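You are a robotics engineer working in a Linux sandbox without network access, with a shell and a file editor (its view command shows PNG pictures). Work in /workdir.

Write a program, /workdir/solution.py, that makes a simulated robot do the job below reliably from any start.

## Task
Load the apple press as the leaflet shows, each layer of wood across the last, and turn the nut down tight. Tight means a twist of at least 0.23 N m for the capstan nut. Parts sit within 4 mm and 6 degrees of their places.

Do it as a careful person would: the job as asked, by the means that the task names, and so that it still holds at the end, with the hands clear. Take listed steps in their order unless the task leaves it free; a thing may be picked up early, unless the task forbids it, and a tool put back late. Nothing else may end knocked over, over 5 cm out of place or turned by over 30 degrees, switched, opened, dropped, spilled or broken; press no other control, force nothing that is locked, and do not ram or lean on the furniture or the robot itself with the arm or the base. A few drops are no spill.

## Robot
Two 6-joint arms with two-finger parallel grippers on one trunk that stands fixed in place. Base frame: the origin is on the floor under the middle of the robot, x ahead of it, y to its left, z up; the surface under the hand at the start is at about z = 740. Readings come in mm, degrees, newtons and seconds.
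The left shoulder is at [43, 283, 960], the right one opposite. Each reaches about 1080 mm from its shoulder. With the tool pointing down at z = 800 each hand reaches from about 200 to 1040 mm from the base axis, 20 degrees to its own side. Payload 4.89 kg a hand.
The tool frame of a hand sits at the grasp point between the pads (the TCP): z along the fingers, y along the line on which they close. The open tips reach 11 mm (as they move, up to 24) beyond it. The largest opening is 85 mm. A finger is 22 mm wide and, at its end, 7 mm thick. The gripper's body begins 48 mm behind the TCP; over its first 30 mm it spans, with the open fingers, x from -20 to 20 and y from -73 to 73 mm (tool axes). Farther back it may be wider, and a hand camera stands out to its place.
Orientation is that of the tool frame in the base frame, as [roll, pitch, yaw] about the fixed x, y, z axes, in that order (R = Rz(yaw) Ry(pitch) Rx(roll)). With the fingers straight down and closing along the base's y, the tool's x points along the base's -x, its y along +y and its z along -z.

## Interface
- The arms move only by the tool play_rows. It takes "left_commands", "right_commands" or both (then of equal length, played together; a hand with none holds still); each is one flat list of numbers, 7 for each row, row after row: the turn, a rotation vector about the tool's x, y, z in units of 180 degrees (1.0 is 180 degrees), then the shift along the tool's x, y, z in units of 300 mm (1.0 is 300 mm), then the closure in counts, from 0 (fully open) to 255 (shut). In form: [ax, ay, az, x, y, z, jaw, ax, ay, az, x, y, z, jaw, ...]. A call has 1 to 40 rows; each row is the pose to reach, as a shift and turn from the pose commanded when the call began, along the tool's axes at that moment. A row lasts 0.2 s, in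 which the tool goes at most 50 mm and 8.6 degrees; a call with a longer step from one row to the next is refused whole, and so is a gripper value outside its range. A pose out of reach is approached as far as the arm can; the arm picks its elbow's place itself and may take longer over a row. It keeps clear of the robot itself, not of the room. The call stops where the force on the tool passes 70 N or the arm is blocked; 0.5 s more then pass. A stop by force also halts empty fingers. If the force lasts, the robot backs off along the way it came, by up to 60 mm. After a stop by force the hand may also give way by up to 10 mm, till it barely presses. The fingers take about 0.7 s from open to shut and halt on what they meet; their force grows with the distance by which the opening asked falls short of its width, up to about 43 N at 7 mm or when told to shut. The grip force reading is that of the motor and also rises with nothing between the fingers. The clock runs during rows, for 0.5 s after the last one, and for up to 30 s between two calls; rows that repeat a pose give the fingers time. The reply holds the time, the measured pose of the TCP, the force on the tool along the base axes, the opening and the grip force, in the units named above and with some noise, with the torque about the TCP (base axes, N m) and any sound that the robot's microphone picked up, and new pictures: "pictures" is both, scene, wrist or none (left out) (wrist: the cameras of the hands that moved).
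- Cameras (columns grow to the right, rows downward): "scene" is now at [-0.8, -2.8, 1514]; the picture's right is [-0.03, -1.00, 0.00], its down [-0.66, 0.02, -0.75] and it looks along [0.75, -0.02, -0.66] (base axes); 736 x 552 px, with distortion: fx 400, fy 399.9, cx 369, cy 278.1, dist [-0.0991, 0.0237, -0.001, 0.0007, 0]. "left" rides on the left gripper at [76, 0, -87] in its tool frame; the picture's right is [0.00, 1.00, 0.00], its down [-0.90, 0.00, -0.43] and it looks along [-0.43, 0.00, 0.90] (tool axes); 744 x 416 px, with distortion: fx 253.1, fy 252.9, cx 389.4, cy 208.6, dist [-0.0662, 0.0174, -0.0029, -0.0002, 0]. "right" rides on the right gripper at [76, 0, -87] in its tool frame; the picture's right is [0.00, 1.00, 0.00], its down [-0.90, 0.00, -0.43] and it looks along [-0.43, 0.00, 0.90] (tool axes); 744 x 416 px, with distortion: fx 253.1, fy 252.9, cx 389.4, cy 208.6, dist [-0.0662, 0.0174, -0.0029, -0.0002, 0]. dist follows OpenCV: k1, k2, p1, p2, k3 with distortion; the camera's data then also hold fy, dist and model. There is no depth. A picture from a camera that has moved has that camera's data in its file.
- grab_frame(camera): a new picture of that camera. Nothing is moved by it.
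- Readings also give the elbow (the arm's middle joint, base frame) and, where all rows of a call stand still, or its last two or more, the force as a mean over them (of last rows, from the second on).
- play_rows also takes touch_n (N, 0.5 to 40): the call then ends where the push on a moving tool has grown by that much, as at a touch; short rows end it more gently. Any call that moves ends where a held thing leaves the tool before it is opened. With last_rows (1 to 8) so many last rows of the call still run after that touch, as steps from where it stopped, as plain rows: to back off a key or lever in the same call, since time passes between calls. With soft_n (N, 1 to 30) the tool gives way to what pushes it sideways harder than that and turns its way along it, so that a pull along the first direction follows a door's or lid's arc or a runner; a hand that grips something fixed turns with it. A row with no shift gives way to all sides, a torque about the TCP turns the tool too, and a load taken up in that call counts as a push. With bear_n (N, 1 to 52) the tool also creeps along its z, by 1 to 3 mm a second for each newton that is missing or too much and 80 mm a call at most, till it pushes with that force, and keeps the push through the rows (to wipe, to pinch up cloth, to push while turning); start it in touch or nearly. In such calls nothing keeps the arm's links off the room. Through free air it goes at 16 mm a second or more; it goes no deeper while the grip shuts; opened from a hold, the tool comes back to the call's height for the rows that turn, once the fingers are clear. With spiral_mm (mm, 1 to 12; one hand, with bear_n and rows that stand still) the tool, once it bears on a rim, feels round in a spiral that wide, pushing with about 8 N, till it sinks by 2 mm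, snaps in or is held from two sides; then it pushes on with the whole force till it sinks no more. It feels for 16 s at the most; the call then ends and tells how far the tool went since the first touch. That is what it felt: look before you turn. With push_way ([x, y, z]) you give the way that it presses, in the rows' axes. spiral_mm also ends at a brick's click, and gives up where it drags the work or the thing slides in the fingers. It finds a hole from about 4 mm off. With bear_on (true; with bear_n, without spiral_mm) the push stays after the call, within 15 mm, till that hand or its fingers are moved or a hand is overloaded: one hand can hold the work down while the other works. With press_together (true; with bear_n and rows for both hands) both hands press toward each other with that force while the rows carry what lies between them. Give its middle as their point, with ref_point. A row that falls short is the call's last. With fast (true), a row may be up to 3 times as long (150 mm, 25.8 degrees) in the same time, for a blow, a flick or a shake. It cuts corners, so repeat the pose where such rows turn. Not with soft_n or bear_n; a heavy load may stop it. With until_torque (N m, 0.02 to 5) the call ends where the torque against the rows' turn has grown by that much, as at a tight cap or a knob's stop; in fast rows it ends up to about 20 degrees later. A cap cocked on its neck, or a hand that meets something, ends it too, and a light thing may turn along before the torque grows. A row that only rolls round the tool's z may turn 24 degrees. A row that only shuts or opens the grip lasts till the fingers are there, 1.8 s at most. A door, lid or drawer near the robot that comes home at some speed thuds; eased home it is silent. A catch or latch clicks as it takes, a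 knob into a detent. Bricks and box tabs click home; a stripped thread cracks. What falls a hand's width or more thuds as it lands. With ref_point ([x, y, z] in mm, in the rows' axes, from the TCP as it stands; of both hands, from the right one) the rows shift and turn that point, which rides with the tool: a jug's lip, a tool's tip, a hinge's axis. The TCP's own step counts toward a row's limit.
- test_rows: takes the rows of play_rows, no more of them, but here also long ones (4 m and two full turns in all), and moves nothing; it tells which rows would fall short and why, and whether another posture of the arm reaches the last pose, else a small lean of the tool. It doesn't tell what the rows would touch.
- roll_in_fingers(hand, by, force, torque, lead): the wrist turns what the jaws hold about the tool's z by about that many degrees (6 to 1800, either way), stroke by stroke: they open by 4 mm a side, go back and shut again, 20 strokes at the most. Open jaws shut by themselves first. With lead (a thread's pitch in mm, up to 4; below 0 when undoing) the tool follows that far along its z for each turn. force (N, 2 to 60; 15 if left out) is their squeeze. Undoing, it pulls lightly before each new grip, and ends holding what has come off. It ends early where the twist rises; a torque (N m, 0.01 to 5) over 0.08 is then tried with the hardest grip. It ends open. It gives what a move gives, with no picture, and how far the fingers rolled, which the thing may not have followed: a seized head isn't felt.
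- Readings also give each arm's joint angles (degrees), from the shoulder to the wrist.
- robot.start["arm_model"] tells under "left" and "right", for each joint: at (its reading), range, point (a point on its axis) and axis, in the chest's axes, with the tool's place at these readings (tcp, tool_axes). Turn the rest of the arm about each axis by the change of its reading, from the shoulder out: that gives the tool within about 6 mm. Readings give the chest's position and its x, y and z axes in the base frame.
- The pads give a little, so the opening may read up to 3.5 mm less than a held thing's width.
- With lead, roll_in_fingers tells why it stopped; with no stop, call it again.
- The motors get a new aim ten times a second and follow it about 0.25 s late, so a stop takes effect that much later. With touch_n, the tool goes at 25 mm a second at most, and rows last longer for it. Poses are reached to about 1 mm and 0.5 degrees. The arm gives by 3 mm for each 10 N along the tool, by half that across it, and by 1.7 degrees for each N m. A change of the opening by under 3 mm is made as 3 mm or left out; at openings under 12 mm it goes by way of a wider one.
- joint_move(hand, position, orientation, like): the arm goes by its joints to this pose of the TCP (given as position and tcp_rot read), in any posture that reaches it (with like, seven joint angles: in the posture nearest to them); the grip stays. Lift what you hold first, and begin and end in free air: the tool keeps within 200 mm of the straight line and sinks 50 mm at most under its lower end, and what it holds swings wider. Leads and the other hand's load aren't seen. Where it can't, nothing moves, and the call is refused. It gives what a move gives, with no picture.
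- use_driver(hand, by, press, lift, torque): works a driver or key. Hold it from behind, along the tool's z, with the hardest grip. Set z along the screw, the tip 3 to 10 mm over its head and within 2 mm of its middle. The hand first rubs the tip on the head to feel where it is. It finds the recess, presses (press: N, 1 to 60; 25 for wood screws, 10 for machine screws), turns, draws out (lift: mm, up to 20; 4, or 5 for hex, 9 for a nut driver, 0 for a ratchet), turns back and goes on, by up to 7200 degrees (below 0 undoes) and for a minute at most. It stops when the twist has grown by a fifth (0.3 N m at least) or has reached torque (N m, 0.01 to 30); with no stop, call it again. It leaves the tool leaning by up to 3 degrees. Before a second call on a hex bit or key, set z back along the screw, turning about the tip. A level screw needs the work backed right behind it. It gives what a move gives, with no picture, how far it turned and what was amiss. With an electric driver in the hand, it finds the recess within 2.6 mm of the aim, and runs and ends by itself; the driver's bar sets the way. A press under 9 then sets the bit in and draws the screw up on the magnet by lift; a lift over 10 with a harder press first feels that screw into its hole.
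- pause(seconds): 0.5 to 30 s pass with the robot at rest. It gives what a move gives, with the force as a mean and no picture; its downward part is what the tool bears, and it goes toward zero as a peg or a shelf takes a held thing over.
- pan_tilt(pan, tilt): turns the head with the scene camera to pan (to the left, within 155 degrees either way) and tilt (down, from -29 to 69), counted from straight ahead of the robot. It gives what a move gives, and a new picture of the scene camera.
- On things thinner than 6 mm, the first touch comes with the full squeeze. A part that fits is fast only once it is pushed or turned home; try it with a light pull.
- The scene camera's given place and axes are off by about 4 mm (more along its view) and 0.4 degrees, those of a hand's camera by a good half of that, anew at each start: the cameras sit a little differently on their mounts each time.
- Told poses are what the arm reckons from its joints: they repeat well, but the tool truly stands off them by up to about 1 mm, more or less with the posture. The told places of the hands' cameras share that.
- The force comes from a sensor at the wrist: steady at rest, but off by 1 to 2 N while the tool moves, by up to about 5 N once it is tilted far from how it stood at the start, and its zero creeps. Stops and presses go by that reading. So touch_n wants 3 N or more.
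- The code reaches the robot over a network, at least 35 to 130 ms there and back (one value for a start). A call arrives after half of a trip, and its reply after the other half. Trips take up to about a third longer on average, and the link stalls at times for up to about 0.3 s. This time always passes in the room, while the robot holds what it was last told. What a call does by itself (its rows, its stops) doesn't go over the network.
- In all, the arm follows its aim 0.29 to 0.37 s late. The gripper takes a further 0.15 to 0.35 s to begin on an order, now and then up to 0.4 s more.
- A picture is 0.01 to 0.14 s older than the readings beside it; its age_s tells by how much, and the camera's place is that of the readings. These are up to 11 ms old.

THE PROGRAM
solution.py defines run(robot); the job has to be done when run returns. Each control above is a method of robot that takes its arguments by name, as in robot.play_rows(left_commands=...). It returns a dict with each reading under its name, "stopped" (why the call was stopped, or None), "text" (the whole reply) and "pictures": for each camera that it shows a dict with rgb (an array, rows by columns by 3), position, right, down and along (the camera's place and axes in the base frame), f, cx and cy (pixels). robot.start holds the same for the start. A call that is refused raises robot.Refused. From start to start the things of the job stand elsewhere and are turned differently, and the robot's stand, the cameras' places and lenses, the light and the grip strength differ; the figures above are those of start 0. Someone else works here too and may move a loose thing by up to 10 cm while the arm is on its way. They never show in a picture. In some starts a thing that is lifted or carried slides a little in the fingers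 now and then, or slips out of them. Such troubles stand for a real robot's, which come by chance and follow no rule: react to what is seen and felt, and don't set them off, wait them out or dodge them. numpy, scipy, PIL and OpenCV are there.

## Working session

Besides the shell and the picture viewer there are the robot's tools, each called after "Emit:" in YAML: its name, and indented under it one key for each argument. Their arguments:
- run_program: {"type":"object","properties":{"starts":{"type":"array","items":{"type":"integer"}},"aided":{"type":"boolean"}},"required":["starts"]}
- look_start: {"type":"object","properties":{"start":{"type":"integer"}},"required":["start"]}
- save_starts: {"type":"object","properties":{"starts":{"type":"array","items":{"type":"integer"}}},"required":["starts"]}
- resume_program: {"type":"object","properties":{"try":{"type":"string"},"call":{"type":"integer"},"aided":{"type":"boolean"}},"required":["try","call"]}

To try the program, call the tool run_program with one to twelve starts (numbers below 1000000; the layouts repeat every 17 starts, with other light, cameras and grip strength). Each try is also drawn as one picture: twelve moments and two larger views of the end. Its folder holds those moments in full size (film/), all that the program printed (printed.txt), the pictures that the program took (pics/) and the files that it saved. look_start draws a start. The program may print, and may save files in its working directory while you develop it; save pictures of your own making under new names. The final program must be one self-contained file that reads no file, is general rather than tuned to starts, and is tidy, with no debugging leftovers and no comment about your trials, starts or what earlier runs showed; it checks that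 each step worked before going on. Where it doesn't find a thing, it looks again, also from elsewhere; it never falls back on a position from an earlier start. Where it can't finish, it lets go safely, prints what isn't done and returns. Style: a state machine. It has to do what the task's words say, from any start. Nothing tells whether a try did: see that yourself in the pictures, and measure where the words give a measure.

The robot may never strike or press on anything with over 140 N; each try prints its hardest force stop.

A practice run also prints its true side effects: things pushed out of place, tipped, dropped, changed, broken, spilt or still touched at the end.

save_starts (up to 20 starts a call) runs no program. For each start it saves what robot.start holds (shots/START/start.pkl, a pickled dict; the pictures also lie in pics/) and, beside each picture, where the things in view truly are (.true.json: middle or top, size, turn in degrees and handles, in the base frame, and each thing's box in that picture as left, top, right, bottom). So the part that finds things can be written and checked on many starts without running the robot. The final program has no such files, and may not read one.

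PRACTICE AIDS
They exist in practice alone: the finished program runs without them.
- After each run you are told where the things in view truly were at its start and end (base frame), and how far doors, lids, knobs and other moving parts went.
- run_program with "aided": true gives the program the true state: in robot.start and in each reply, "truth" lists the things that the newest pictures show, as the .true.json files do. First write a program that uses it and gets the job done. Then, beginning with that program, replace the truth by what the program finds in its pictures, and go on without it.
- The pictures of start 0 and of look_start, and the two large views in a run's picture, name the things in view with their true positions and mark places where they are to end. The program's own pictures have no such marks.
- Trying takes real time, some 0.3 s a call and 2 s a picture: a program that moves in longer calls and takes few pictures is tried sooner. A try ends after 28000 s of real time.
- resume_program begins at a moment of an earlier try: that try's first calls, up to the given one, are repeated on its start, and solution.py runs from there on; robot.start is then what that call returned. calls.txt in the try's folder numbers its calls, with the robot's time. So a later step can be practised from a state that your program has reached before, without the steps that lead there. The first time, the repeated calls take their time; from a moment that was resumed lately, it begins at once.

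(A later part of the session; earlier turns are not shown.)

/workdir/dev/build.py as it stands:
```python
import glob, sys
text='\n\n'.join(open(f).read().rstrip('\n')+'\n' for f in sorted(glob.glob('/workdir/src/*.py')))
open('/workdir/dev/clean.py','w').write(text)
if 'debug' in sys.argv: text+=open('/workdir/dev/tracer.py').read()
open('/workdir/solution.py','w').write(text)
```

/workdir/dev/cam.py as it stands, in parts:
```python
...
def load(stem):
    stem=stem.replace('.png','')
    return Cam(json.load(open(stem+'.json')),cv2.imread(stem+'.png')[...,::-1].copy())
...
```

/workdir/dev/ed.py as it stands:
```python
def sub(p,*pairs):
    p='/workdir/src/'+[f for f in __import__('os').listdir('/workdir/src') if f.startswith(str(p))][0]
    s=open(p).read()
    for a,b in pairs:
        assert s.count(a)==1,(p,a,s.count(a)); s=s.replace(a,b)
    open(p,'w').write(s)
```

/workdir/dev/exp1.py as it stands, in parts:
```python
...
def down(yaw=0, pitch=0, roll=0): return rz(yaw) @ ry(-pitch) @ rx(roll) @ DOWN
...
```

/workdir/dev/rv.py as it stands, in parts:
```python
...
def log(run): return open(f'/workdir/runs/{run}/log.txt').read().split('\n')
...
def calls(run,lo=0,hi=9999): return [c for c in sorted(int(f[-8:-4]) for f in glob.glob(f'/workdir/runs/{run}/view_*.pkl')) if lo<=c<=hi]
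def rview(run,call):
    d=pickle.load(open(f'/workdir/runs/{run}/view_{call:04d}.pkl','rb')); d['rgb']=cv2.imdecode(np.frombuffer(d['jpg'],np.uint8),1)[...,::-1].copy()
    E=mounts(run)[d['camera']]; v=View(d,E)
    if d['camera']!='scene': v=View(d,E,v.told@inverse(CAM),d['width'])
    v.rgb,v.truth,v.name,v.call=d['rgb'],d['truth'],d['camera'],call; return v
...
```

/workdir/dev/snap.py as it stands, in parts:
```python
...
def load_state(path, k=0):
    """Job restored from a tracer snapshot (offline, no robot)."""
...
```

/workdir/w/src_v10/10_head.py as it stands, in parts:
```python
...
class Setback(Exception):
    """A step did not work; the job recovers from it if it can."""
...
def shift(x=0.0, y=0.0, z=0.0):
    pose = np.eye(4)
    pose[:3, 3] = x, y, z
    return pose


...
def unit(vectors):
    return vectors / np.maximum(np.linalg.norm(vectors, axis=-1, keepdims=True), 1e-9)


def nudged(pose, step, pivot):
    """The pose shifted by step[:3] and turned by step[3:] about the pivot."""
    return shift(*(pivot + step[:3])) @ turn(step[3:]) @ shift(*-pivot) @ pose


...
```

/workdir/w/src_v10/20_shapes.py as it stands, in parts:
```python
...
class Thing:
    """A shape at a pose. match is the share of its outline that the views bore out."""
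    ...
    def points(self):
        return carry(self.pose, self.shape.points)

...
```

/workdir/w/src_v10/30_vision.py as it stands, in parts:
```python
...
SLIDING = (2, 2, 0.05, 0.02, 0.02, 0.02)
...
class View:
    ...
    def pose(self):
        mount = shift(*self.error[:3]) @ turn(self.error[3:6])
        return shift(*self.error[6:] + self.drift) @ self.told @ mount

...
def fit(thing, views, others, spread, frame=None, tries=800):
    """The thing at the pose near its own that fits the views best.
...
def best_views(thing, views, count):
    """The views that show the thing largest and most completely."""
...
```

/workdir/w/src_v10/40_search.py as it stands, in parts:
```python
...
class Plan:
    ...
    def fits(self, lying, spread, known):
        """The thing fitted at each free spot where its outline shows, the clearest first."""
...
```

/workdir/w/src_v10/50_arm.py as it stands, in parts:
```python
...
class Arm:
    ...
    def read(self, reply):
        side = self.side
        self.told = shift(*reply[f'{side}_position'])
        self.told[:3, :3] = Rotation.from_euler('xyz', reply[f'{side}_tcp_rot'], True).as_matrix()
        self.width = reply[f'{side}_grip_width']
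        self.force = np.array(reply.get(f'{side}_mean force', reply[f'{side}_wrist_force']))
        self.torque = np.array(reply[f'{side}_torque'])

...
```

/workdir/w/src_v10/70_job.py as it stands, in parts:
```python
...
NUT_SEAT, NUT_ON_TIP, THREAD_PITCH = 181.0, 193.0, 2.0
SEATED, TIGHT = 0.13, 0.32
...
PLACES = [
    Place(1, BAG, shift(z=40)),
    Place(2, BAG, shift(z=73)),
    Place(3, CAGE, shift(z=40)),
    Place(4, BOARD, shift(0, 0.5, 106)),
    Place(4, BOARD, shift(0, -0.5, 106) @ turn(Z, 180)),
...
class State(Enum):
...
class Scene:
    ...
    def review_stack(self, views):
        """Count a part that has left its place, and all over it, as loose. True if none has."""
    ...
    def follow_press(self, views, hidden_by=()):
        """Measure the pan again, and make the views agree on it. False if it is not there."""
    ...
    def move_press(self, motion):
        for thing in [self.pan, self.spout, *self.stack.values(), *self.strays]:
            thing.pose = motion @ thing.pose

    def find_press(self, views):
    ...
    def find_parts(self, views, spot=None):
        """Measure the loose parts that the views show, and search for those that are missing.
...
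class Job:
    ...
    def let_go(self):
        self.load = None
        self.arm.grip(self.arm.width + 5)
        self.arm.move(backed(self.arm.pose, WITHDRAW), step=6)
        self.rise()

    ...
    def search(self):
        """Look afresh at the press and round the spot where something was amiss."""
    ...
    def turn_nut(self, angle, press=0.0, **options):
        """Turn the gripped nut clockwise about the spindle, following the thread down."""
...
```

```bash
cd /workdir && PYTHONPATH=dev python3 - <<'E'
from ed import sub
sub(30,("SLIDING = (2, 2, 0.05, 0.02, 0.02, 0.02)\n","SLIDING = (2, 2, 0.05, 0.02, 0.02, 0.02)\nSHOVED = (7, 7, 0.05, 0.02, 0.02, 0.02)\n"))
sub(50,("TOUCH = 5.0\n","TOUCH = 5.0\nSIDEWAYS_GIVE = 0.15  # mm for each newton across the tool\n"))
sub(70,
('''    def missing(self, shape):
''','''    @property
    def is_locked(self):
        """Whether the nut is on its thread, so that no part can be taken off again."""
        nut = self.stack.get(PLACES[-1])
        return nut is not None and nut.pose[2, 3] - self.pan.pose[2, 3] < NUT_ON_TIP - 3

    def missing(self, shape):
'''),
('''        fits = {view: fit(self.pan, [view], [*self.things, *hidden_by], SLIDING)
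                for view in best_views(self.pan, views, 3)}
        moves = {view: (pan.middle - self.pan.middle) * (1, 1, 0)
                 for view, pan in fits.items() if pan.match > 0.42}
        if 2 * len(moves) < max(len(fits), 1):
            return False
''','''        views, moves = best_views(self.pan, views, 3), {}
        for view in views:
            near, far = (fit(self.pan, [view], [*self.things, *hidden_by], spread)
                         for spread in (SLIDING, SHOVED))
            pan = far if far.match > near.match + 0.05 else near
            if pan.match > 0.5:
                moves[view] = (pan.middle - self.pan.middle) * (1, 1, 0)
        if 2 * len(moves) < max(len(views), 1):
            return False
'''),
('''        tops = sorted(thing.points[:, 2].max() for thing in self.stack.values())[-1:]
''','''        piled = [*self.stack.values(), *self.strays]
        tops = sorted(thing.points[:, 2].max() for thing in piled)[-1:]
'''),
('''        self.scene.find_press(views)
        self.scene.review_stack(views)
''','''        self.scene.find_press(views)
        if not self.scene.is_locked:
            self.scene.review_stack(views)
'''),
('''        if not scene.review_stack(views):
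            scene.find_parts(views, scene.pan.middle)
''','''        if not scene.is_locked and not scene.review_stack(views):
            scene.find_parts(views, scene.pan.middle)
'''),
('''        scene.follow_press(views)
        others = [thing for thing in scene.things if thing is not nut]
''','''        if not scene.follow_press(views):
            raise Setback('the pan is not where it was')
        others = [thing for thing in scene.things if thing is not nut]
'''),
('''    def turn_nut(self, angle, press=0.0, **options):
        """Turn the gripped nut clockwise about the spindle, following the thread down."""
        arm, start = self.arm, self.arm.pose
        steps = np.linspace(0, angle, math.ceil(angle / 7.5) + 1)[1:]
        helix = [np.r_[0, 0, -press - THREAD_PITCH * step / 360, 0, 0, -step] for step in steps]
        poses = [nudged(start, step, self.scene.pan.middle) for step in helix]
''','''    def turn_nut(self, angle, give=np.zeros(3), **options):
        """Turn the gripped nut clockwise about the spindle, following the thread down."""
        arm, start = self.arm, self.arm.pose
        steps = np.linspace(0, angle, math.ceil(angle / 7.5) + 1)[1:]
        helix = [np.r_[give - THREAD_PITCH * step / 360 * Z, -step * Z] for step in steps]
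        poses = [nudged(start, step, self.scene.pan.middle) for step in helix]
'''),
('''        """One stroke of the nut on its way down."""
''','''        """One stroke of the nut on its way down, giving way to the spindle as it goes."""
'''),
('''        height = self.nut.pose[2, 3] - self.scene.pan.pose[2, 3]
        stopped = self.turn_nut(angle, press=1.2 * (height > NUT_ON_TIP - 3), until_torque=SEATED)
        self.let_go()
        return State.TIGHTEN if stopped and height < NUT_SEAT + 5 else State.SCREW
''','''        low = self.nut.pose[2, 3] - self.scene.pan.pose[2, 3] < NUT_SEAT + 5
        press, count = 0 if self.scene.is_locked else 1.2, math.ceil(angle / 60)
        for k in range(count):
            give = SIDEWAYS_GIVE * self.arm.force * (1, 1, 0) - press * (k == 0) * Z
            stopped = self.turn_nut(angle / count, give, until_torque=SEATED)
            if stopped:
                break
        self.let_go()
        return State.TIGHTEN if stopped and low else State.SCREW
'''))
E
awk 'length>100' src/*.py; grep -n "follow_press" src/*.py
```

```text
src/70_job.py:154:    def follow_press(self, views, hidden_by=()):
src/70_job.py:406:        if not scene.follow_press(views):
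src/70_job.py:555:        if not self.scene.follow_press([view], [self.measure_load(view)]):
src/70_job.py:595:            if not scene.follow_press(views):
src/70_job.py:666:        if not scene.follow_press(views):
```

```bash
cd /workdir && cat dev/rv.py dev/snap.py | head -70; python3 - <<'E'
import glob,re,numpy as np
for f in sorted(glob.glob('runs/02[0-9]*/log.txt')):
    m=[float(x) for x in re.findall(r'fit\[.*?\] pan n1 m([\d.]+)',open(f).read())]
    if m: print(f.split('/')[1],len(m),min(m),np.percentile(m,10).round(2),np.median(m))
E
```

```text
"""views saved by the tracer"""
import sys,re; sys.path.insert(0,'/workdir/dev')
from snap import *
_M={}
def log(run): return open(f'/workdir/runs/{run}/log.txt').read().split('\n')
def mounts(run):
    if run not in _M:
        m=eval([l for l in log(run) if 'mounts' in l][0].split('mounts')[1]); _M[run]={'left':np.array(m[0]),'right':np.array(m[1]),'scene':np.zeros(9)}
    return _M[run]
def calls(run,lo=0,hi=9999): return [c for c in sorted(int(f[-8:-4]) for f in glob.glob(f'/workdir/runs/{run}/view_*.pkl')) if lo<=c<=hi]
def rview(run,call):
    d=pickle.load(open(f'/workdir/runs/{run}/view_{call:04d}.pkl','rb')); d['rgb']=cv2.imdecode(np.frombuffer(d['jpg'],np.uint8),1)[...,::-1].copy()
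    E=mounts(run)[d['camera']]; v=View(d,E)
    if d['camera']!='scene': v=View(d,E,v.told@inverse(CAM),d['width'])
    v.rgb,v.truth,v.name,v.call=d['rgb'],d['truth'],d['camera'],call; return v
def had(run,call):
    """the scene as last listed up to that call (tilts left out)"""
    n=0; cur=[]; last=[]
    for l in log(run):
        m=re.match(r'\s+#(\d+)',l)
        if m: n=int(m.group(1))
        if n>call: break
        if 'mounts' in l: last=[]
        m=re.match(r'   have (.*) m([\d.]+) (\[.*?\]) yaw ([-\d.]+) tilt ([\d.]+)',l)
        if m: last.append(Thing(SHAPES[m.group(1)],shift(*eval(m.group(3)))@turn(Z,float(m.group(4))),float(m.group(2))))
    return last
def crop(v,p,r=70,size=300):
    c=v.project(np.array([p],float))[0]; k=int(r*v.focal[0]/np.linalg.norm(v.pose[:3,3]-p))
    im=cv2.getRectSubPix(np.ascontiguousarray(v.rgb[...,::-1]),(2*k,2*k),tuple(map(float,c))); im=cv2.resize(im,(size,size),interpolation=cv2.INTER_CUBIC)[::-1,::-1].copy()
    cv2.putText(im,str(v.call),(3,14),0,0.5,(0,255,255)); return im
import sys, os, glob, pickle
sys.path.insert(0,'/workdir/dev')
from data import *
import clean, types
def load_state(path, k=0):
    """Job restored from a tracer snapshot (offline, no robot)."""
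    shapes={v.name:v for v in vars(clean).values() if isinstance(v,Shape)}
    robot=FakeRobot(k)
    class U(pickle.Unpickler):
        def persistent_load(s,key):
            return {'shape':lambda:shapes[key[1]],'view':lambda:None,'place':lambda:PLACES[key[1]],'robot':lambda:robot,'state':lambda:key[1]}[key[0]]()
    fields,state=U(open(path,'rb')).load(); seen={}
    def conv(o):
        if id(o) in seen: return seen[id(o)]
        if hasattr(o,'_cls'):
            new=seen[id(o)]=object.__new__(getattr(clean,o._cls))
            if o._cls=='Arm': vars(new).update(vars(Arm(robot,o.side)))
            for kk,v in vars(o).items():
                if kk!='_cls': setattr(new,kk,[] if kk=='views' else conv(v))
            return new
        if isinstance(o,list): return [conv(x) for x in o]
        if isinstance(o,tuple): return tuple(conv(x) for x in o)
        if isinstance(o,dict): return {kk:conv(x) for kk,x in o.items()}
        return o
    job=Job(robot); vars(job).update(conv(fields)); return job
def run_view(run, call, job, w=85):
    """The picture taken by that call."""
    import re
    log=open(f'/workdir/runs/{run}/log.txt').read()
    calls=[(int(m.group(1)),m.group(2)) for m in re.finditer(r"#(\d+) t\d+ grab  \{'camera': '(\w+)'",log)]
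    fs=[f for f in sorted(glob.glob(f'/workdir/runs/{run}/pics/*.png')) if not os.path.basename(f).startswith('000') and 'scene' not in f]
    i=[c for c,_ in calls].index(call); side=calls[i][1]
    assert side in fs[i]
    return view(fs[i], [a for a in job.arms if a.side==side][0].error, w)
020_start40 56 0.58 0.61 0.66
020_start42 34 0.62 0.65 0.695
020_start44 33 0.59 0.61 0.69
020_start47 48 0.61 0.67 0.725
020_start49 40 0.58 0.64 0.68
020_start50 13 0.68 0.69 0.77
021_start50 20 0.6 0.64 0.675
022_start32 21 0.62 0.63 0.71
023_start45 13 0.6 0.64 0.76
023_start50 41 0.61 0.65 0.7
024_start45 33 0.64 0.69 0.74
025_start51 35 0.61 0.65 0.73
025_start52 34 0.59 0.64 0.69
025_start53 35 0.58 0.63 0.72
025_start54 35 0.64 0.65 0.69
025_start55 34 0.59 0.64 0.73
025_start56 35 0.57 0.59 0.71
026_start57 56 0.59 0.61 0.655
026_start58 35 0.58 0.62 0.7
026_start59 41 0.61 0.64 0.72
026_start60 37 0.58 0.63 0.69
026_start61 33 0.6 0.62 0.68
026_start62 35 0.57 0.58 0.65
027_start63 43 0.58 0.61 0.7
027_start64 40 0.61 0.63 0.67
027_start65 45 0.59 0.61 0.72
027_start66 36 0.61 0.62 0.7
027_start67 35 0.61 0.64 0.7
027_start68 34 0.57 0.63 0.68
029_start108 47 0.58 0.6 0.64
029_start65 39 0.38 0.6 0.73
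```

```bash
cd /workdir && python3 dev/build.py debug >/dev/null && cat > w/t41.py <<'E'
import sys; sys.path.insert(0,'/workdir/dev')
from rv import *
import time
rng=np.random.default_rng(1)
for run in sys.argv[1:]:
    k=int(run.split('start')[1])%17
    st=sorted(glob.glob(f'runs/{run}/state_*.pkl')); cs=calls(run)
    nums=[int(os.path.basename(f).split('_')[1]) for f in st]+[9999]
    out=[];t0=time.time()
    for f,a,b in zip(st,nums,nums[1:]):
        if not any(n in f for n in ('CHECK','SCREW','TIGHTEN','INSPECT')): continue
        own=[c for c in cs if a<c<=b]
        if not own: continue
        job=load_state(f,k); s=job.scene; v=rview(run,own[0])
        near,far=(fit(s.pan,[v],s.things,sp) for sp in (SLIDING,SHOVED))
        # shoved by 4..10 mm
        d=rng.uniform(4,10)*unit(np.r_[rng.normal(size=2),0]); s.move_press(shift(*d)); ok=s.follow_press([v])
        out.append((near.match,far.match,np.linalg.norm(near.middle-far.middle),ok,np.linalg.norm(s.pan.middle-near.middle)))
    o=np.array(out,float)
    print(run,len(o),'far-near max %.2f'%(o[:,1]-o[:,0]).max(),'apart max %.1f'%o[:,2].max(),'| shoved: ok',int(o[:,3].sum()),'err',np.sort(o[o[:,3]>0,4])[-3:].round(1),'%.0fs'%(time.time()-t0))
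E
export OMP_NUM_THREADS=1 OPENBLAS_NUM_THREADS=1; (python3 w/t41.py 027_start63 027_start64 027_start65 026_start62 > w/o1.txt 2>&1 & python3 w/t41.py 027_start66 027_start67 027_start68 029_start108 > w/o2.txt 2>&1; wait); cat w/o1.txt w/o2.txt
```

```text
027_start63 25 far-near max 0.01 apart max 0.1 | shoved: ok 25 err [0.2 0.3 0.3] 5s
027_start64 25 far-near max 0.01 apart max 0.1 | shoved: ok 25 err [0.2 0.2 0.2] 5s
027_start65 25 far-near max 0.00 apart max 0.0 | shoved: ok 25 err [0.1 0.1 0.2] 5s
026_start62 25 far-near max 0.01 apart max 0.1 | shoved: ok 25 err [0.1 0.1 0.3] 5s
027_start66 24 far-near max 0.00 apart max 0.1 | shoved: ok 24 err [0.2 0.2 0.2] 5s
027_start67 22 far-near max 0.00 apart max 0.0 | shoved: ok 22 err [0.1 0.1 0.3] 4s
027_start68 24 far-near max 0.01 apart max 0.1 | shoved: ok 24 err [0.1 0.1 0.2] 5s
029_start108 37 far-near max 0.01 apart max 0.2 | shoved: ok 37 err [0.2 0.4 0.6] 8s
```

```bash
cd /workdir && cat > w/t42.py <<'E'
import sys; sys.path.insert(0,'/workdir/dev')
from rv import *
import time
rng=np.random.default_rng(1)
for run in sys.argv[1:]:
    k=int(run.split('start')[1])%17
    st=sorted(glob.glob(f'runs/{run}/state_*.pkl')); cs=calls(run)
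    nums=[int(os.path.basename(f).split('_')[1]) for f in st]+[9999]
    out=[];t0=time.time()
    for f,a,b in zip(st,nums,nums[1:]):
        if 'CARRY' not in f: continue
        own=[c for c in cs if a<c<=b]
        if len(own)<2: continue
        job=load_state(f,k); s=job.scene; v=rview(run,own[1])
        held=Thing(job.load.shape,shift(*v.error[6:])@v.tool@job.load.pose)
        near,far=(fit(s.pan,[v],s.things+[held],sp) for sp in (SLIDING,SHOVED))
        d=rng.uniform(4,10)*unit(np.r_[rng.normal(size=2),0]); s.move_press(shift(*d)); ok=s.follow_press([v],[held])
        out.append((near.match,far.match,np.linalg.norm(near.middle-far.middle),ok,np.linalg.norm(s.pan.middle-near.middle)))
    o=np.array(out,float)
    print(run,len(o),'min %.2f far-near max %.2f'%(o[:,0].min(),(o[:,1]-o[:,0]).max()),'apart max %.1f'%o[:,2].max(),'| shoved: ok',int(o[:,3].sum()),'err',np.sort(o[o[:,3]>0,4])[-3:].round(1),'%.0fs'%(time.time()-t0))
E
export OMP_NUM_THREADS=1 OPENBLAS_NUM_THREADS=1; (python3 w/t42.py $(ls runs | grep -E '^02[56]') > w/o1.txt 2>&1 & python3 w/t42.py $(ls runs | grep -E '^02[79]') > w/o2.txt 2>&1; wait); cat w/o1.txt w/o2.txt
```

```text
025_start51 10 min 0.62 far-near max 0.01 apart max 0.1 | shoved: ok 10 err [0.  0.1 0.1] 2s
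025_start52 10 min 0.60 far-near max 0.01 apart max 0.1 | shoved: ok 10 err [0.1 0.1 0.1] 2s
025_start53 10 min 0.58 far-near max 0.01 apart max 0.1 | shoved: ok 10 err [0.1 0.1 0.1] 2s
025_start54 10 min 0.64 far-near max 0.00 apart max 0.1 | shoved: ok 10 err [0.1 0.1 1.1] 2s
025_start55 10 min 0.57 far-near max 0.01 apart max 0.1 | shoved: ok 10 err [0.  0.  0.1] 2s
025_start56 10 min 0.57 far-near max 0.00 apart max 0.1 | shoved: ok 10 err [0.1 0.1 0.1] 2s
026_start57 10 min 0.61 far-near max 0.01 apart max 0.1 | shoved: ok 10 err [0.1 0.1 0.3] 2s
026_start58 10 min 0.59 far-near max 0.01 apart max 0.1 | shoved: ok 10 err [0.1 0.1 0.2] 2s
026_start59 10 min 0.64 far-near max 0.01 apart max 0.2 | shoved: ok 10 err [0.2 0.2 1.2] 2s
026_start60 10 min 0.59 far-near max 0.01 apart max 0.1 | shoved: ok 10 err [0.1 0.1 0.2] 2s
026_start61 10 min 0.60 far-near max 0.01 apart max 0.0 | shoved: ok 10 err [0.1 0.1 0.1] 2s
026_start62 10 min 0.55 far-near max 0.01 apart max 0.1 | shoved: ok 10 err [0.2 0.2 0.5] 2s
027_start63 10 min 0.60 far-near max 0.00 apart max 0.1 | shoved: ok 10 err [0.2 0.2 0.4] 2s
027_start64 11 min 0.52 far-near max 0.02 apart max 0.1 | shoved: ok 11 err [0.1 0.1 0.4] 2s
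027_start65 12 min 0.62 far-near max 0.01 apart max 0.1 | shoved: ok 12 err [0.1 0.1 0.1] 3s
027_start66 10 min 0.61 far-near max 0.01 apart max 0.1 | shoved: ok 10 err [0.1 0.2 0.5] 2s
027_start67 10 min 0.60 far-near max 0.01 apart max 0.1 | shoved: ok 10 err [0.2 0.7 1.1] 2s
027_start68 10 min 0.57 far-near max 0.01 apart max 0.1 | shoved: ok 10 err [0.1 0.1 0.1] 2s
029_start108 10 min 0.62 far-near max 0.01 apart max 0.1 | shoved: ok 10 err [0.3 0.3 0.7] 2s
029_start65 10 min 0.59 far-near max 0.00 apart max 0.2 | shoved: ok 10 err [0.1 0.1 0.1] 2s
```

```bash
cd /workdir && PYTHONPATH=dev python3 - <<'E'
from ed import sub
sub(30,("SLIDING = (2, 2, 0.05, 0.02, 0.02, 0.02)\nSHOVED = (7, 7, 0.05, 0.02, 0.02, 0.02)\n","SLIDING = (7, 7, 0.05, 0.02, 0.02, 0.02)\n"))
sub(70,('''        views, moves = best_views(self.pan, views, 3), {}
        for view in views:
            near, far = (fit(self.pan, [view], [*self.things, *hidden_by], spread)
                         for spread in (SLIDING, SHOVED))
            pan = far if far.match > near.match + 0.05 else near
            if pan.match > 0.5:
                moves[view] = (pan.middle - self.pan.middle) * (1, 1, 0)
        if 2 * len(moves) < max(len(views), 1):
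            return False
''','''        fits = {view: fit(self.pan, [view], [*self.things, *hidden_by], SLIDING)
                for view in best_views(self.pan, views, 3)}
        moves = {view: (pan.middle - self.pan.middle) * (1, 1, 0)
                 for view, pan in fits.items() if pan.match > 0.48}
        if 2 * len(moves) < max(len(fits), 1):
            return False
'''))
E
grep -n SLIDING src/*.py; python3 dev/build.py debug >/dev/null; sed -i 's/(SLIDING,SHOVED)/((2,2,.05,.02,.02,.02),SLIDING)/' w/t41.py w/t42.py
export OMP_NUM_THREADS=1 OPENBLAS_NUM_THREADS=1; (python3 w/t42.py $(ls runs | grep -E '^02[679]') > w/o1.txt 2>&1 & python3 w/t41.py $(ls runs | grep -E '^02[67]') > w/o2.txt 2>&1; wait); cut -d'|' -f2 w/o1.txt w/o2.txt | tr '\n' ';'; cat src/40_search.py | sed -n 1,190p
```

```text
src/30_vision.py:15:SLIDING = (7, 7, 0.05, 0.02, 0.02, 0.02)
src/70_job.py:156:        fits = {view: fit(self.pan, [view], [*self.things, *hidden_by], SLIDING)
 shoved: ok 10 err [0.1 0.1 0.1] 2s; shoved: ok 10 err [0.  0.1 0.1] 2s; shoved: ok 10 err [0.2 0.2 0.3] 1s; shoved: ok 10 err [0.1 0.1 0.2] 2s; shoved: ok 10 err [0.  0.1 0.1] 2s; shoved: ok 10 err [0.1 0.2 0.4] 2s; shoved: ok 10 err [0.1 0.1 0.1] 2s; shoved: ok 11 err [0.1 0.1 0.5] 2s; shoved: ok 12 err [0.  0.  0.1] 2s; shoved: ok 10 err [0.1 0.1 0.2] 1s; shoved: ok 10 err [0.1 0.1 0.1] 1s; shoved: ok 10 err [0.1 0.1 0.1] 2s; shoved: ok 10 err [0.1 0.2 0.8] 2s; shoved: ok 10 err [0.1 0.1 0.1] 1s; shoved: ok 37 err [0.1 0.1 0.2] 6s; shoved: ok 25 err [0.1 0.1 0.2] 4s; shoved: ok 26 err [0.1 0.1 0.1] 4s; shoved: ok 24 err [0.1 0.1 0.2] 4s; shoved: ok 23 err [0.1 0.2 0.2] 4s; shoved: ok 25 err [0.1 0.2 0.2] 4s; shoved: ok 25 err [0.1 0.1 0.1] 4s; shoved: ok 25 err [0.1 0.1 0.1] 5s; shoved: ok 25 err [0.1 0.1 0.3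] 4s; shoved: ok 24 err [0.1 0.1 0.3] 4s; shoved: ok 22 err [0.1 0.2 0.3] 4s; shoved: ok 24 err [0.1 0.1 0.3] 4s;# ---------------------------------------------------------------------------------------------
# Searching the table: the views are flattened into plans, and outlines are slid over them
# ---------------------------------------------------------------------------------------------

AREA = (330, -740), (1130, 740)
WIDE_AREA = (250, -800), (1350, 800)
BEYOND_DOUBT = 0.12


class Plan:
    """What the views show from above, at any height, in a rectangle of the table."""

    def __init__(self, views, low, high, cell=2.0):
        self.views, self.cell = views, cell
        xs, ys = (np.arange(a, b, cell) for a, b in zip(low, high))
        self.cells = np.stack(np.meshgrid(xs, ys, indexing='ij'), -1)
        self.size = [fft.next_fast_len(n + 80) for n in self.cells.shape[:2]]
        self.spectrum = lru_cache(None)(lambda z: fft.fft2(self.mean(z, edge_field), self.size))

    def points(self, z):
        return np.dstack([self.cells, np.full(self.cells.shape[:2], z)])

    def mean(self, z, measure):
        """A measure of the flattened views, with most weight on those from straight above."""
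        points, total, weights = self.points(z), 0, 1e-4
        for view in self.views:
            sight = view.pose[:3, 3] - points
            pixels = view.project(points)
            weight = (ndimage.minimum_filter(view.shows(pixels), 3) * view.focal[0] ** 2
                      * sight[..., 2] ** 6 / (sight ** 2).sum(-1) ** 4)
            total = total + weight * measure(sample(view.image, pixels))
            weights = weights + weight
        return total / weights

    def scores(self, lying):
        """For each cell, how well the outline fits there at its best yaw, and that yaw."""
        shape = lying.shape
        points, tangents = outline(lying, lying.middle + 3000 * Z)
        spots = (points[:, 0] + 1j * points[:, 1]) / self.cell
        ways = -np.exp(2j * np.arctan2(tangents[:, 1], tangents[:, 0]))
        levels = [points[:, 2].mean()] if lying.toppled else np.add(shape.levels, lying.pose[2, 3])
        layers = [(self.spectrum(8 * round(z / 8)),
                   (abs(tangents[:, 2]) < 0.8) & (abs(points[:, 2] - z) < 22)) for z in levels]
        rows, columns = self.cells.shape[:2]
        best, yaws = np.full((rows, columns), -1.0), np.zeros((rows, columns))
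        period = 360 if lying.toppled else shape.period or 1
        for yaw in np.arange(0, period, min(6, 120 * self.cell / shape.radius)):
            rotor, product = np.exp(1j * math.radians(yaw)), 0
            for spectrum, keep in layers:
                at, stencil = np.round(spots[keep] * rotor), np.zeros(self.size, np.complex64)
                index = at.real.astype(int), at.imag.astype(int)
                np.add.at(stencil, index, ways[keep] * rotor ** 2)
                product = product + spectrum * fft.fft2(stencil).conj() / keep.sum()
            score = fft.ifft2(product)[:rows, :columns].real
            yaws[score > best] = yaw
            best = np.maximum(best, score)
        return best, yaws

    def fits(self, lying, spread, known):
        """The thing fitted at each free spot where its outline shows, the clearest first."""
        best, yaws = self.scores(lying)
        size = max(7, round(lying.shape.radius / self.cell / 5))
        peaks = map(tuple, np.argwhere(best == ndimage.maximum_filter(best, size)))
        for cell in sorted(peaks, key=lambda cell: -best[cell])[:300]:
            guess = Thing(lying.shape, shift(*self.cells[cell]) @ turn(Z, yaws[cell]) @ lying.pose)
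            if not any(overlap(guess, thing) for thing in known):
                frame = shift(*guess.middle) @ turn(Z, yaws[cell])
                views = best_views(guess, self.views, 3)
                yield judged(fit(guess, views, known, spread, frame, tries=400), known)

    def find(self, shape, count, known, rests=((shift(z=TABLE), STANDING),), spare=20):
        """Up to count things of the shape that the views bear out, apart from the known ones.

        rests are the ways in which it may lie, each with its spread; they are tried until it is
        found beyond doubt.
        """
        fits, found = [], []
        for pose, spread in rests:
            fits += itertools.islice(self.fits(Thing(shape, pose), spread, known), count + spare)
            found = []
            for thing in sorted(fits, key=lambda thing: -thing.merit):
                if (len(found) < count and is_real(thing)
                        and not any(overlap(thing, other) for other in found + known)):
                    found.append(thing)
            if len(found) == count and found[-1].merit > shape.least + BEYOND_DOUBT:
                break
        return found


def edge_field(image):
    """For each cell an edge's strength and twice its direction, as a complex number."""
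    across, along = np.gradient(np.log(cv2.GaussianBlur(image, (0, 0), 0.7)), axis=(0, 1))
    edge = ((across + 1j * along) ** 2).sum(-1)
    strength = np.sqrt(abs(edge))
    return edge / (strength * (strength + 2 * EDGE_CONTRAST) + 1e-9)


def redness(image):
    return np.log(image[..., 0] * image[..., 2] / image[..., 1] ** 2)


def overlap(a, b):
    """Whether two things claim the same place."""
    if ((a.shape is SLATE) != (b.shape is SLATE) or b.shape is CLOTH
            or np.linalg.norm(a.middle - b.middle) > a.shape.radius + b.shape.radius):
        return False
    upper = a.points[a.points[:, 2] >= a.middle[2]]
    return np.mean(b.distance(upper) < 1) > 0.2 or np.mean(a.distance(b.points) < -2) > 0.15


def judged(thing, known):
    """The thing, matched only by edges that no known thing explains; not at all if it floats."""
    lowest = thing.points[:, 2].min() - TABLE
    if lowest < -8 or lowest > 44 and clearance(thing.points, known, 15).min() > 14:
        return Thing(thing.shape, thing.pose)
    if thing.match < thing.shape.least - 0.1:
        return thing
    own = []
    for trace in traces_of(thing, thing.views, known, 3):
        keep = np.ones(len(trace.points), bool)
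        for other in known:
            if other.shape is not CLOTH and apart(thing.pose, other.pose) < 330:
                theirs = Trace(other, trace.view, (), 0)
                gaps = trace.pixels[:, None] - theirs.pixels
                keep &= ~((abs((gaps * theirs.normals).sum(-1)) < 1.3) & ((gaps ** 2).sum(-1) < 36)
                          & (abs(trace.normals @ theirs.normals.T) > 0.97)).any(1)
        own += list(support(trace.edges(), np.zeros((len(keep), 1)), 1.0)[keep, 0])
    return Thing(thing.shape, thing.pose, sum(own) / (len(own) + 1), thing.views)


def is_real(thing):
    """Whether the match is good enough; a block, whose outline is so plain, must be pale too."""
    if thing.shape is not BLOCK or thing.match <= thing.shape.least:
        return thing.match > thing.shape.least
    top = carry(thing.pose, np.array([(x, y, 22.0) for x in range(-40, 41, 10) for y in (-5, 5)]))
    return np.median([np.median(sample(view.image, view.project(top[None]))[..., 1])
                      / np.median(view.image[view.free > 0, 1])
                      for view in thing.views]) > 1


def find_pan(views):
    for pan in Plan(views, *AREA, cell=3).find(PAN, 1, []):
        return fit(pan, best_views(pan, views, 8), [], STANDING)
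    raise Setback('the pan is not found')


def find_spout(pan, views):
    views = best_views(pan, views, 8)
    fits = [fit(Thing(SPOUT, pan.pose @ turn(Z, yaw)), views, [pan], (0.3, 0.3, 0.3, 0.1, 0.1, 3),
                tries=40) for yaw in range(0, 360, 8)]
    spout = max(fits, key=lambda spout: spout.match)
    if not is_real(spout):
        raise Setback('the spout is not found')
    return Thing(SPOUT, shift(*pan.pose[:3, 3]) @ turn(Z, yaw_of(spout.pose)), spout.match)


def find_rails(slates, views, known):
    """The two low rails that stand near a corner of one slate."""
    guesses = [Thing(RAILS, slate.pose @ turn(Z, yaw) @ shift(70, -90, 10) @ turn(Z, 90))
               for slate in slates for yaw in (0, 180)]
    fits = [fit(guess, best_views(guess, views, 4), known, (1, 1, 0.3, 0.1, 0.1, 0.5))
            for guess in guesses]
    return sorted(fits, key=lambda rails: -rails.match)[:1]


def find_cloth(views, known):
    """The largest red patch that belongs to nothing known."""
    plan = Plan(views, *WIDE_AREA, cell=6)
    points = plan.points(TABLE + 40)
    red = (plan.mean(TABLE + 40, redness) > 0.45) & (clearance(points, known, 30) >= 30)
    patches, count = ndimage.label(ndimage.binary_closing(red, iterations=round(15 / plan.cell)))
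    areas = ndimage.sum_labels(red, patches, range(1, count + 1)) * plan.cell ** 2
    if count == 0 or areas.max() < 3000:
        return []
    patch = plan.cells[patches == np.argmax(areas) + 1]
    return [Thing(CLOTH, shift(*(patch.min(0) + patch.max(0)) / 2, TABLE))]


def find_leaflet(overview, views, known):
    """The leaflet's stand: the guess of which the greatest length of outline is borne out."""
    def length(leaflet):
        traces = traces_of(leaflet, leaflet.views, known, 1)
        return leaflet.match * sum(len(trace.points) for trace in traces)
    plan = Plan([overview], *WIDE_AREA, cell=5)
    guesses = plan.find(LEAFLET, 4, known, [(shift(z=TABLE), (12, 20, 3, 0.3, 0.3, 2))], spare=100)
    fits = [fit(guess, [overview] + best_views(guess, views, 4), known, (6, 6, 0.5, 0.1, 0.1, 1))
            for guess in guesses]
    return sorted(fits, key=length)[-1:]
```

Emit:
run_program:
  starts: [65,57,61]
  aided: true

```text
start 65: the program ran to its end; ended at 1114 s after 558 calls; force stops 0; side effects: none; picture: runs/030_start65/film.png
truly, at the start (base frame, mm): apple press pan middle [770.0, 27.0, 840.0], turned -84.0 degrees; slatted cage middle [807.0, 403.0, 792.0], turned -93.0 degrees; pomace bag middle [652.0, 237.0, 766.0], turned -91.0 degrees; pomace bag middle [800.0, -334.0, 766.0], turned -90.0 degrees; half-moon board middle [581.0, 389.0, 762.0], turned -58.0 degrees; press block middle [861.0, -145.0, 761.0], turned -64.0 degrees; half-moon board middle [805.0, 216.0, 763.0], turned 179.0 degrees; press block middle [762.0, -193.0, 761.0], turned -164.0 degrees; cross beam middle [700.0, -194.0, 760.0], turned -90.0 degrees; iron washer middle [673.0, -326.0, 759.0], turned 96.0 degrees; capstan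 nut middle [615.0, -165.0, 765.0], turned -161.0 degrees; block board middle [725.0, -264.0, 749.0], turned -90.0 degrees; cage board middle [730.0, 308.0, 745.0], turned -91.0 degrees
truly, at the end (base frame, mm): apple press pan middle [770.0, 27.0, 840.0], turned -84.0 degrees; slatted cage middle [770.0, 26.0, 822.0], turned 128.0 degrees; pomace bag middle [770.0, 28.0, 829.0], turned 155.0 degrees; pomace bag middle [770.0, 25.0, 796.0], turned -24.0 degrees; half-moon board middle [737.0, 25.0, 859.0], turned 95.0 degrees; press block middle [766.0, 58.0, 883.0], turned -83.0 degrees; half-moon board middle [801.0, 30.0, 859.0], turned -85.0 degrees; press block middle [771.0, -2.0, 883.0], turned 95.0 degrees; cross beam middle [769.0, 27.0, 904.0], turned -84.0 degrees; iron washer middle [770.0, 28.0, 917.0], turned 172.0 degrees; capstan nut middle [770.0, 27.0, 936.0], turned 34.0 degrees
The bag is in its place.
The bag is in its place.
The cage is in its place.
The half-moon board is in its place.
The half-moon board is in its place.
The block is in its place.
The block is in its place.
The beam is in its place.
The washer is in its place.
carry: stopped in row 4 (right hand): the held thing left the tool; the commanded pose is now the measured one
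The nut is in its place.
The nut is tight, at 0.38 N m.
The press is loaded and tight.

start 57: the program ran to its end; ended at 1117 s after 634 calls; force stops 0; side effects: none; picture: runs/030_start57/film.png
truly, at the start (base frame, mm): apple press pan middle [855.0, -30.0, 840.0], turned -94.0 degrees; slatted cage middle [868.0, 362.0, 792.0], turned 5.0 degrees; pomace bag middle [757.0, 177.0, 766.0], turned 85.0 degrees; pomace bag middle [898.0, -382.0, 766.0], turned -88.0 degrees; half-moon board middle [706.0, 370.0, 763.0], turned 57.0 degrees; press block middle [896.0, -202.0, 761.0], turned -88.0 degrees; half-moon board middle [967.0, 166.0, 763.0], turned 28.0 degrees; press block middle [899.0, -262.0, 761.0], turned -88.0 degrees; cross beam middle [769.0, -245.0, 760.0], turned -91.0 degrees; iron washer middle [797.0, -392.0, 753.0], turned 7.0 degrees; capstan nut middle [660.0, -362.0, 755.0], turned 38.0 degrees; block board middle [821.0, -315.0, 749.0], turned -88.0 degrees; cage board middle [830.0, 260.0, 745.0], turned -90.0 degrees
truly, at the end (base frame, mm): apple press pan middle [855.0, -30.0, 840.0], turned -94.0 degrees; slatted cage middle [855.0, -30.0, 822.0], turned -62.0 degrees; pomace bag middle [854.0, -30.0, 796.0], turned -35.0 degrees; pomace bag middle [853.0, -30.0, 829.0], turned -35.0 degrees; half-moon board middle [823.0, -27.0, 859.0], turned 86.0 degrees; press block middle [857.0, 1.0, 883.0], turned -94.0 degrees; half-moon board middle [887.0, -33.0, 859.0], turned -95.0 degrees; press block middle [853.0, -59.0, 883.0], turned -95.0 degrees; cross beam middle [854.0, -29.0, 904.0], turned -94.0 degrees; iron washer middle [855.0, -30.0, 917.0], turned -67.0 degrees; capstan nut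 middle [855.0, -30.0, 936.0], turned 31.0 degrees
The bag is in its place.
The bag is in its place.
The cage is in its place.
The half-moon board is in its place.
The half-moon board is in its place.
The block is in its place.
The block is in its place.
The beam is in its place.
The washer is in its place.
The nut is in its place.
The nut is tight, at 0.33 N m.
The press is loaded and tight.

start 61: the program ran to its end; ended at 1039 s after 534 calls; force stops 0; side effects: none; picture: runs/030_start61/film.png
truly, at the start (base frame, mm): apple press pan middle [740.0, 30.0, 840.0], turned 90.0 degrees; slatted cage middle [648.0, -377.0, 790.0], turned -33.0 degrees; pomace bag middle [847.0, -188.0, 766.0], turned 90.0 degrees; pomace bag middle [695.0, 390.0, 766.0], turned 90.0 degrees; half-moon board middle [929.0, -363.0, 761.0], turned 179.0 degrees; press block middle [714.0, 199.0, 761.0], turned -87.0 degrees; half-moon board middle [643.0, -163.0, 763.0], turned -40.0 degrees; press block middle [635.0, 282.0, 761.0], turned -96.0 degrees; cross beam middle [794.0, 278.0, 760.0], turned -91.0 degrees; iron washer middle [829.0, 443.0, 753.0], turned 166.0 degrees; capstan nut middle [882.0, 297.0, 765.0], turned 48.0 degrees; apple press leaflet middle [470.0, 415.0, 873.0], turned 90.0 degrees; small red t-shirt middle [489.0, 21.0, 772.0], its own corners (two of the hem, then the upper outer ends) [[574.0, 35.0, 742.0], [497.0, 17.0, 741.0], [441.0, 119.0, 741.0], [546.0, -53.0, 741.0]], the middle of its top edge [399.0, 48.0, 742.0], 21% lying open; cage board middle [770.0, -260.0, 745.0], turned 90.0 degrees
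truly, at the end (base frame, mm): apple press pan middle [740.0, 30.0, 840.0], turned 90.0 degrees; slatted cage middle [741.0, 30.0, 822.0], turned -123.0 degrees; pomace bag middle [743.0, 29.0, 796.0], turned 151.0 degrees; pomace bag middle [740.0, 29.0, 829.0], turned 29.0 degrees; half-moon board middle [773.0, 30.0, 859.0], turned -90.0 degrees; press block middle [740.0, -1.0, 883.0], turned -90.0 degrees; half-moon board middle [708.0, 29.0, 859.0], turned 90.0 degrees; press block middle [740.0, 59.0, 883.0], turned -90.0 degrees; cross beam middle [741.0, 29.0, 904.0], turned 90.0 degrees; iron washer middle [740.0, 29.0, 917.0], turned 17.0 degrees; capstan nut middle [740.0, 30.0, 936.0], turned 24.0 degrees; apple press leaflet middle [470.0, 415.0, 873.0], turned 90.0 degrees
The bag is in its place.
The bag is in its place.
The cage is in its place.
The half-moon board is in its place.
The half-moon board is in its place.
The block is in its place.
The block is in its place.
The beam is in its place.
The washer is in its place.
The nut is in its place.
The nut is tight, at 0.32 N m.
The press is loaded and tight.
```

```bash
cd /workdir && cat > w/t43.py <<'E'
import glob,re,sys,numpy as np
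for f in sorted(glob.glob(sys.argv[1])):
    L=open(f).read().split('\n')
    F=[np.hypot(*eval(re.search(r'F(\[.*?\])',l).group(1))[:2]) for l in L if 'until_torque' in l and ' F[' in l]
    print(f.split('/')[1],'strokes',sum(l.startswith('== SCREW') for l in L),'tighten',sum(l.startswith('== TIGHTEN') for l in L),'lateral median %.1f 90%% %.1f max %.1f'%(np.median(F),np.percentile(F,90),max(F)))
E
python3 w/t43.py 'runs/030*/log.txt'; python3 w/t43.py 'runs/029*/log.txt'; awk '/== TIGHTEN/,/== INSPECT/' runs/030_start65/log.txt | grep -v 'fit\[' | grep -v paus | cut -c1-170; grep -B8 -m1 '== TIGHTEN' runs/030_start65/log.txt | cut -c1-220
```

```text
030_start57 strokes 24 tighten 1 lateral median 5.2 90% 8.7 max 10.4
030_start61 strokes 9 tighten 1 lateral median 3.4 90% 5.7 max 6.3
030_start65 strokes 9 tighten 1 lateral median 6.9 90% 11.1 max 13.3
029_start108 strokes 24 tighten 1 lateral median 4.1 90% 8.6 max 9.4
029_start65 strokes 11 tighten 1 lateral median 11.9 90% 18.9 max 20.3
== TIGHTEN at call 410
  #411 t942 play 5  r [768.9, 27.8, 985.9] [179.9, 0.4, -126.5] w47.3 F[-0.1, -0.5, -0.3] T[0.07, -0.03, -0.01]
  #412 t0 grab  {'camera': 'right'}
  #413 t944 play 2  r [769.4, 27.2, 980.9] [179.8, -0.5, -119.3] w47.3 F[-0.1, -0.3, -0.3] T[0.05, -0.02, -0.02]
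  #414 t946 play 7 {'touch_n': 5.0} r [769.9, 27.4, 949.8] [179.9, 0.2, -119.3] w47.3 F[0.0, -0.4, 0.1] T[0.07, -0.01, 0.0]
  #419 t952 play 3  r [770.1, 27.1, 949.8] [-180.0, 0.2, -119.3] w30.3 F[0.83, -0.44, 0.3] T[0.0, 0.03, -0.01]
  #420 t953 play 1  r [770.2, 27.2, 949.8] [-180.0, 0.2, -121.3] w30.3 F[0.1, -0.3, 0.0] T[0.01, -0.03, 0.23]
  #425 t959 play 1  r [770.2, 27.2, 949.8] [-180.0, 0.2, -123.7] w30.3 F[-0.1, -0.3, 0.3] T[0.03, -0.05, 0.26]
  #430 t964 play 1  r [770.2, 27.2, 949.8] [-180.0, 0.2, -126.0] w30.3 F[-0.1, 0.1, 0.2] T[0.02, -0.04, 0.29]
  #435 t970 play 1  r [770.3, 27.2, 949.8] [180.0, 0.2, -128.6] w30.3 F[-0.2, -0.3, -0.4] T[0.03, -0.09, 0.38]
  #440 t975 play 1  r [770.3, 27.2, 949.7] [-180.0, 0.2, -131.0] w30.9 F[-0.2, 0.2, 0.2] T[-0.03, -0.07, 0.34]
  #445 t981 play 1  r [770.4, 27.3, 949.7] [-179.9, 0.2, -133.4] w30.9 F[0.6, -0.3, 0.2] T[0.04, 0.0, 0.33]
  #450 t986 play 1  r [770.6, 27.1, 949.7] [-179.9, 0.2, -135.9] w31.3 F[0.0, -0.2, 0.3] T[0.0, -0.03, 0.32]
  #455 t992 play 1  r [770.6, 27.1, 949.6] [-180.0, 0.2, -138.6] w31.3 F[-0.2, -0.1, 0.0] T[0.05, -0.08, 0.28]
  #460 t998 play 1  r [770.7, 27.1, 949.6] [-179.9, 0.3, -141.2] w31.6 F[0.1, -0.4, -0.1] T[0.07, -0.08, 0.26]
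  #465 t1003 play 1  r [770.2, 26.7, 949.5] [-179.8, 0.4, -143.7] w31.6 F[2.6, -1.0, 0.0] T[0.02, -0.07, 0.25]
  #470 t1009 play 1  r [770.6, 27.1, 949.4] [-179.7, 0.3, -146.2] w31.6 F[1.9, -2.6, 0.5] T[0.03, 0.02, 0.23]
  #475 t1014 play 1  r [770.2, 26.8, 949.4] [-179.6, 0.4, -148.7] w32.0 F[2.2, -1.0, 0.0] T[-0.03, -0.13, 0.21]
  #480 t1020 play 1  r [770.7, 27.1, 949.4] [-179.6, 0.4, -151.2] w32.0 F[1.8, -2.9, -0.2] T[0.1, -0.06, 0.21]
  #485 t1026 play 1  r [770.3, 26.8, 949.4] [-179.8, 0.3, -153.9] w32.0 F[0.4, -1.2, 0.1] T[-0.06, -0.14, 0.12]
  #490 t1031 play 1  r [770.9, 27.0, 949.4] [-179.8, 0.3, -156.4] w32.0 F[2.4, -0.9, -0.3] T[0.03, -0.12, 0.12]
  #495 t1037 play 1  r [770.2, 26.7, 949.4] [-179.8, 0.5, -158.8] w31.6 F[2.2, -0.9, -0.1] T[0.04, -0.1, 0.09]
  #500 t1042 play 1  r [770.7, 26.9, 949.4] [-179.7, 0.5, -161.4] w31.6 F[1.9, -2.9, -0.1] T[0.05, -0.06, 0.09]
  #505 t1048 play 1  r [770.3, 26.7, 949.4] [-179.7, 0.1, -164.1] w31.3 F[1.5, -1.1, -0.3] T[-0.03, -0.19, 0.04]
  #510 t1053 play 1  r [770.7, 26.8, 949.3] [-179.7, 0.1, -166.4] w30.9 F[2.0, -2.6, 0.2] T[0.01, -0.07, 0.02]
  #515 t1059 play 1  r [770.1, 26.7, 949.4] [-179.6, 0.2, -169.3] w30.3 F[-0.2, -2.9, 0.2] T[0.02, -0.09, -0.04]
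  #520 t1064 play 1  r [770.3, 26.7, 949.5] [-179.8, 0.1, -171.1] w30.3 F[0.1, -3.9, 0.0] T[0.03, -0.02, 0.34]
  #525 t1070 play 1  r [770.2, 26.7, 949.5] [-179.6, 0.1, -173.1] w30.3 F[-0.2, -4.1, 0.5] T[-0.02, -0.02, 0.48]
  #530 t1076 play 1  r [770.1, 26.6, 949.4] [-179.8, 0.1, -175.7] w30.9 F[0.8, -3.7, 0.1] T[-0.11, -0.06, 0.56]
  #535 t1081 play 1  r [770.1, 26.6, 949.4] [-179.8, 0.1, -177.9] w30.9 F[-0.6, -4.1, -0.2] T[0.08, -0.19, 0.63]
  #540 t1087 play 1  r [770.1, 26.7, 949.4] [-179.6, 0.2, 179.4] w30.9 F[0.3, -3.6, -0.2] T[0.01, -0.17, 0.65]
  #545 t1092 play 1  r [770.1, 26.6, 949.4] [-179.8, 0.0, 177.1] w31.3 F[1.0, -3.9, 0.3] T[-0.1, -0.06, 0.74]
  #550 t1098 play 3  r [770.1, 27.6, 949.3] [-179.9, 0.0, 175.7] w36.4 F[-0.11, -1.53, -0.2] T[0.12, -0.07, -0.01]
  #551 t1101 play 7  r [769.8, 27.5, 981.5] [-179.9, 0.0, 175.7] w36.4 F[-0.3, -0.5, -0.4] T[0.08, -0.06, -0.02]
== INSPECT at call 551
  #403 t925 play 2  r [768.5, 27.7, 982.8] [179.9, -0.2, -1.7] w47.6 F[-0.2, -0.3, 0.0] T[0.06, -0.03, -0.02]
  #404 t927 play 7 {'touch_n': 5.0} r [768.7, 27.9, 949.3] [179.9, -0.2, -1.7] w47.6 F[-0.5, 0.1, 0.0] T[-0.02, -0.07, 0.0]
  #405 t929 play 3  r [768.6, 26.6, 949.4] [179.7, 0.3, -1.8] w31.6 F[-0.39, -2.23, 0.65] T[-0.04, 0.08, -0.06]
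  #406 t931 play 8 {'until_torque': 0.13} r [768.2, 28.4, 949.0] [-179.8, 0.3, -55.2] w30.9 F[1.6, 0.2, 0.1] T[0.07, -0.02, 0.03]
  #407 t934 play 8 {'until_torque': 0.13} r [770.6, 29.0, 948.9] [-179.8, 0.5, -108.8] w30.9 F[7.4, 3.3, 0.0] T[0.02, -0.12, 0.04]
  #408 t936 play 8 {'until_torque': 0.13} r [771.4, 27.4, 948.7] [-179.5, 0.5, -154.3] w30.9 F[-1.5, -0.3, 0.3] T[-0.06, -0.08, -0.21] !! stopped in row 8 (right hand): the torque grew by the amount asked; the commanded 
  #409 t938 play 3  r [771.4, 27.4, 948.7] [-179.5, 0.5, -153.7] w36.4 F[-0.59, -0.16, -0.32] T[0.02, -0.05, -0.01]
  #410 t940 play 7  r [771.4, 27.4, 980.4] [-179.5, 0.5, -153.7] w36.4 F[0.0, -0.3, -0.5] T[0.04, -0.02, -0.02]
== TIGHTEN at call 410
```

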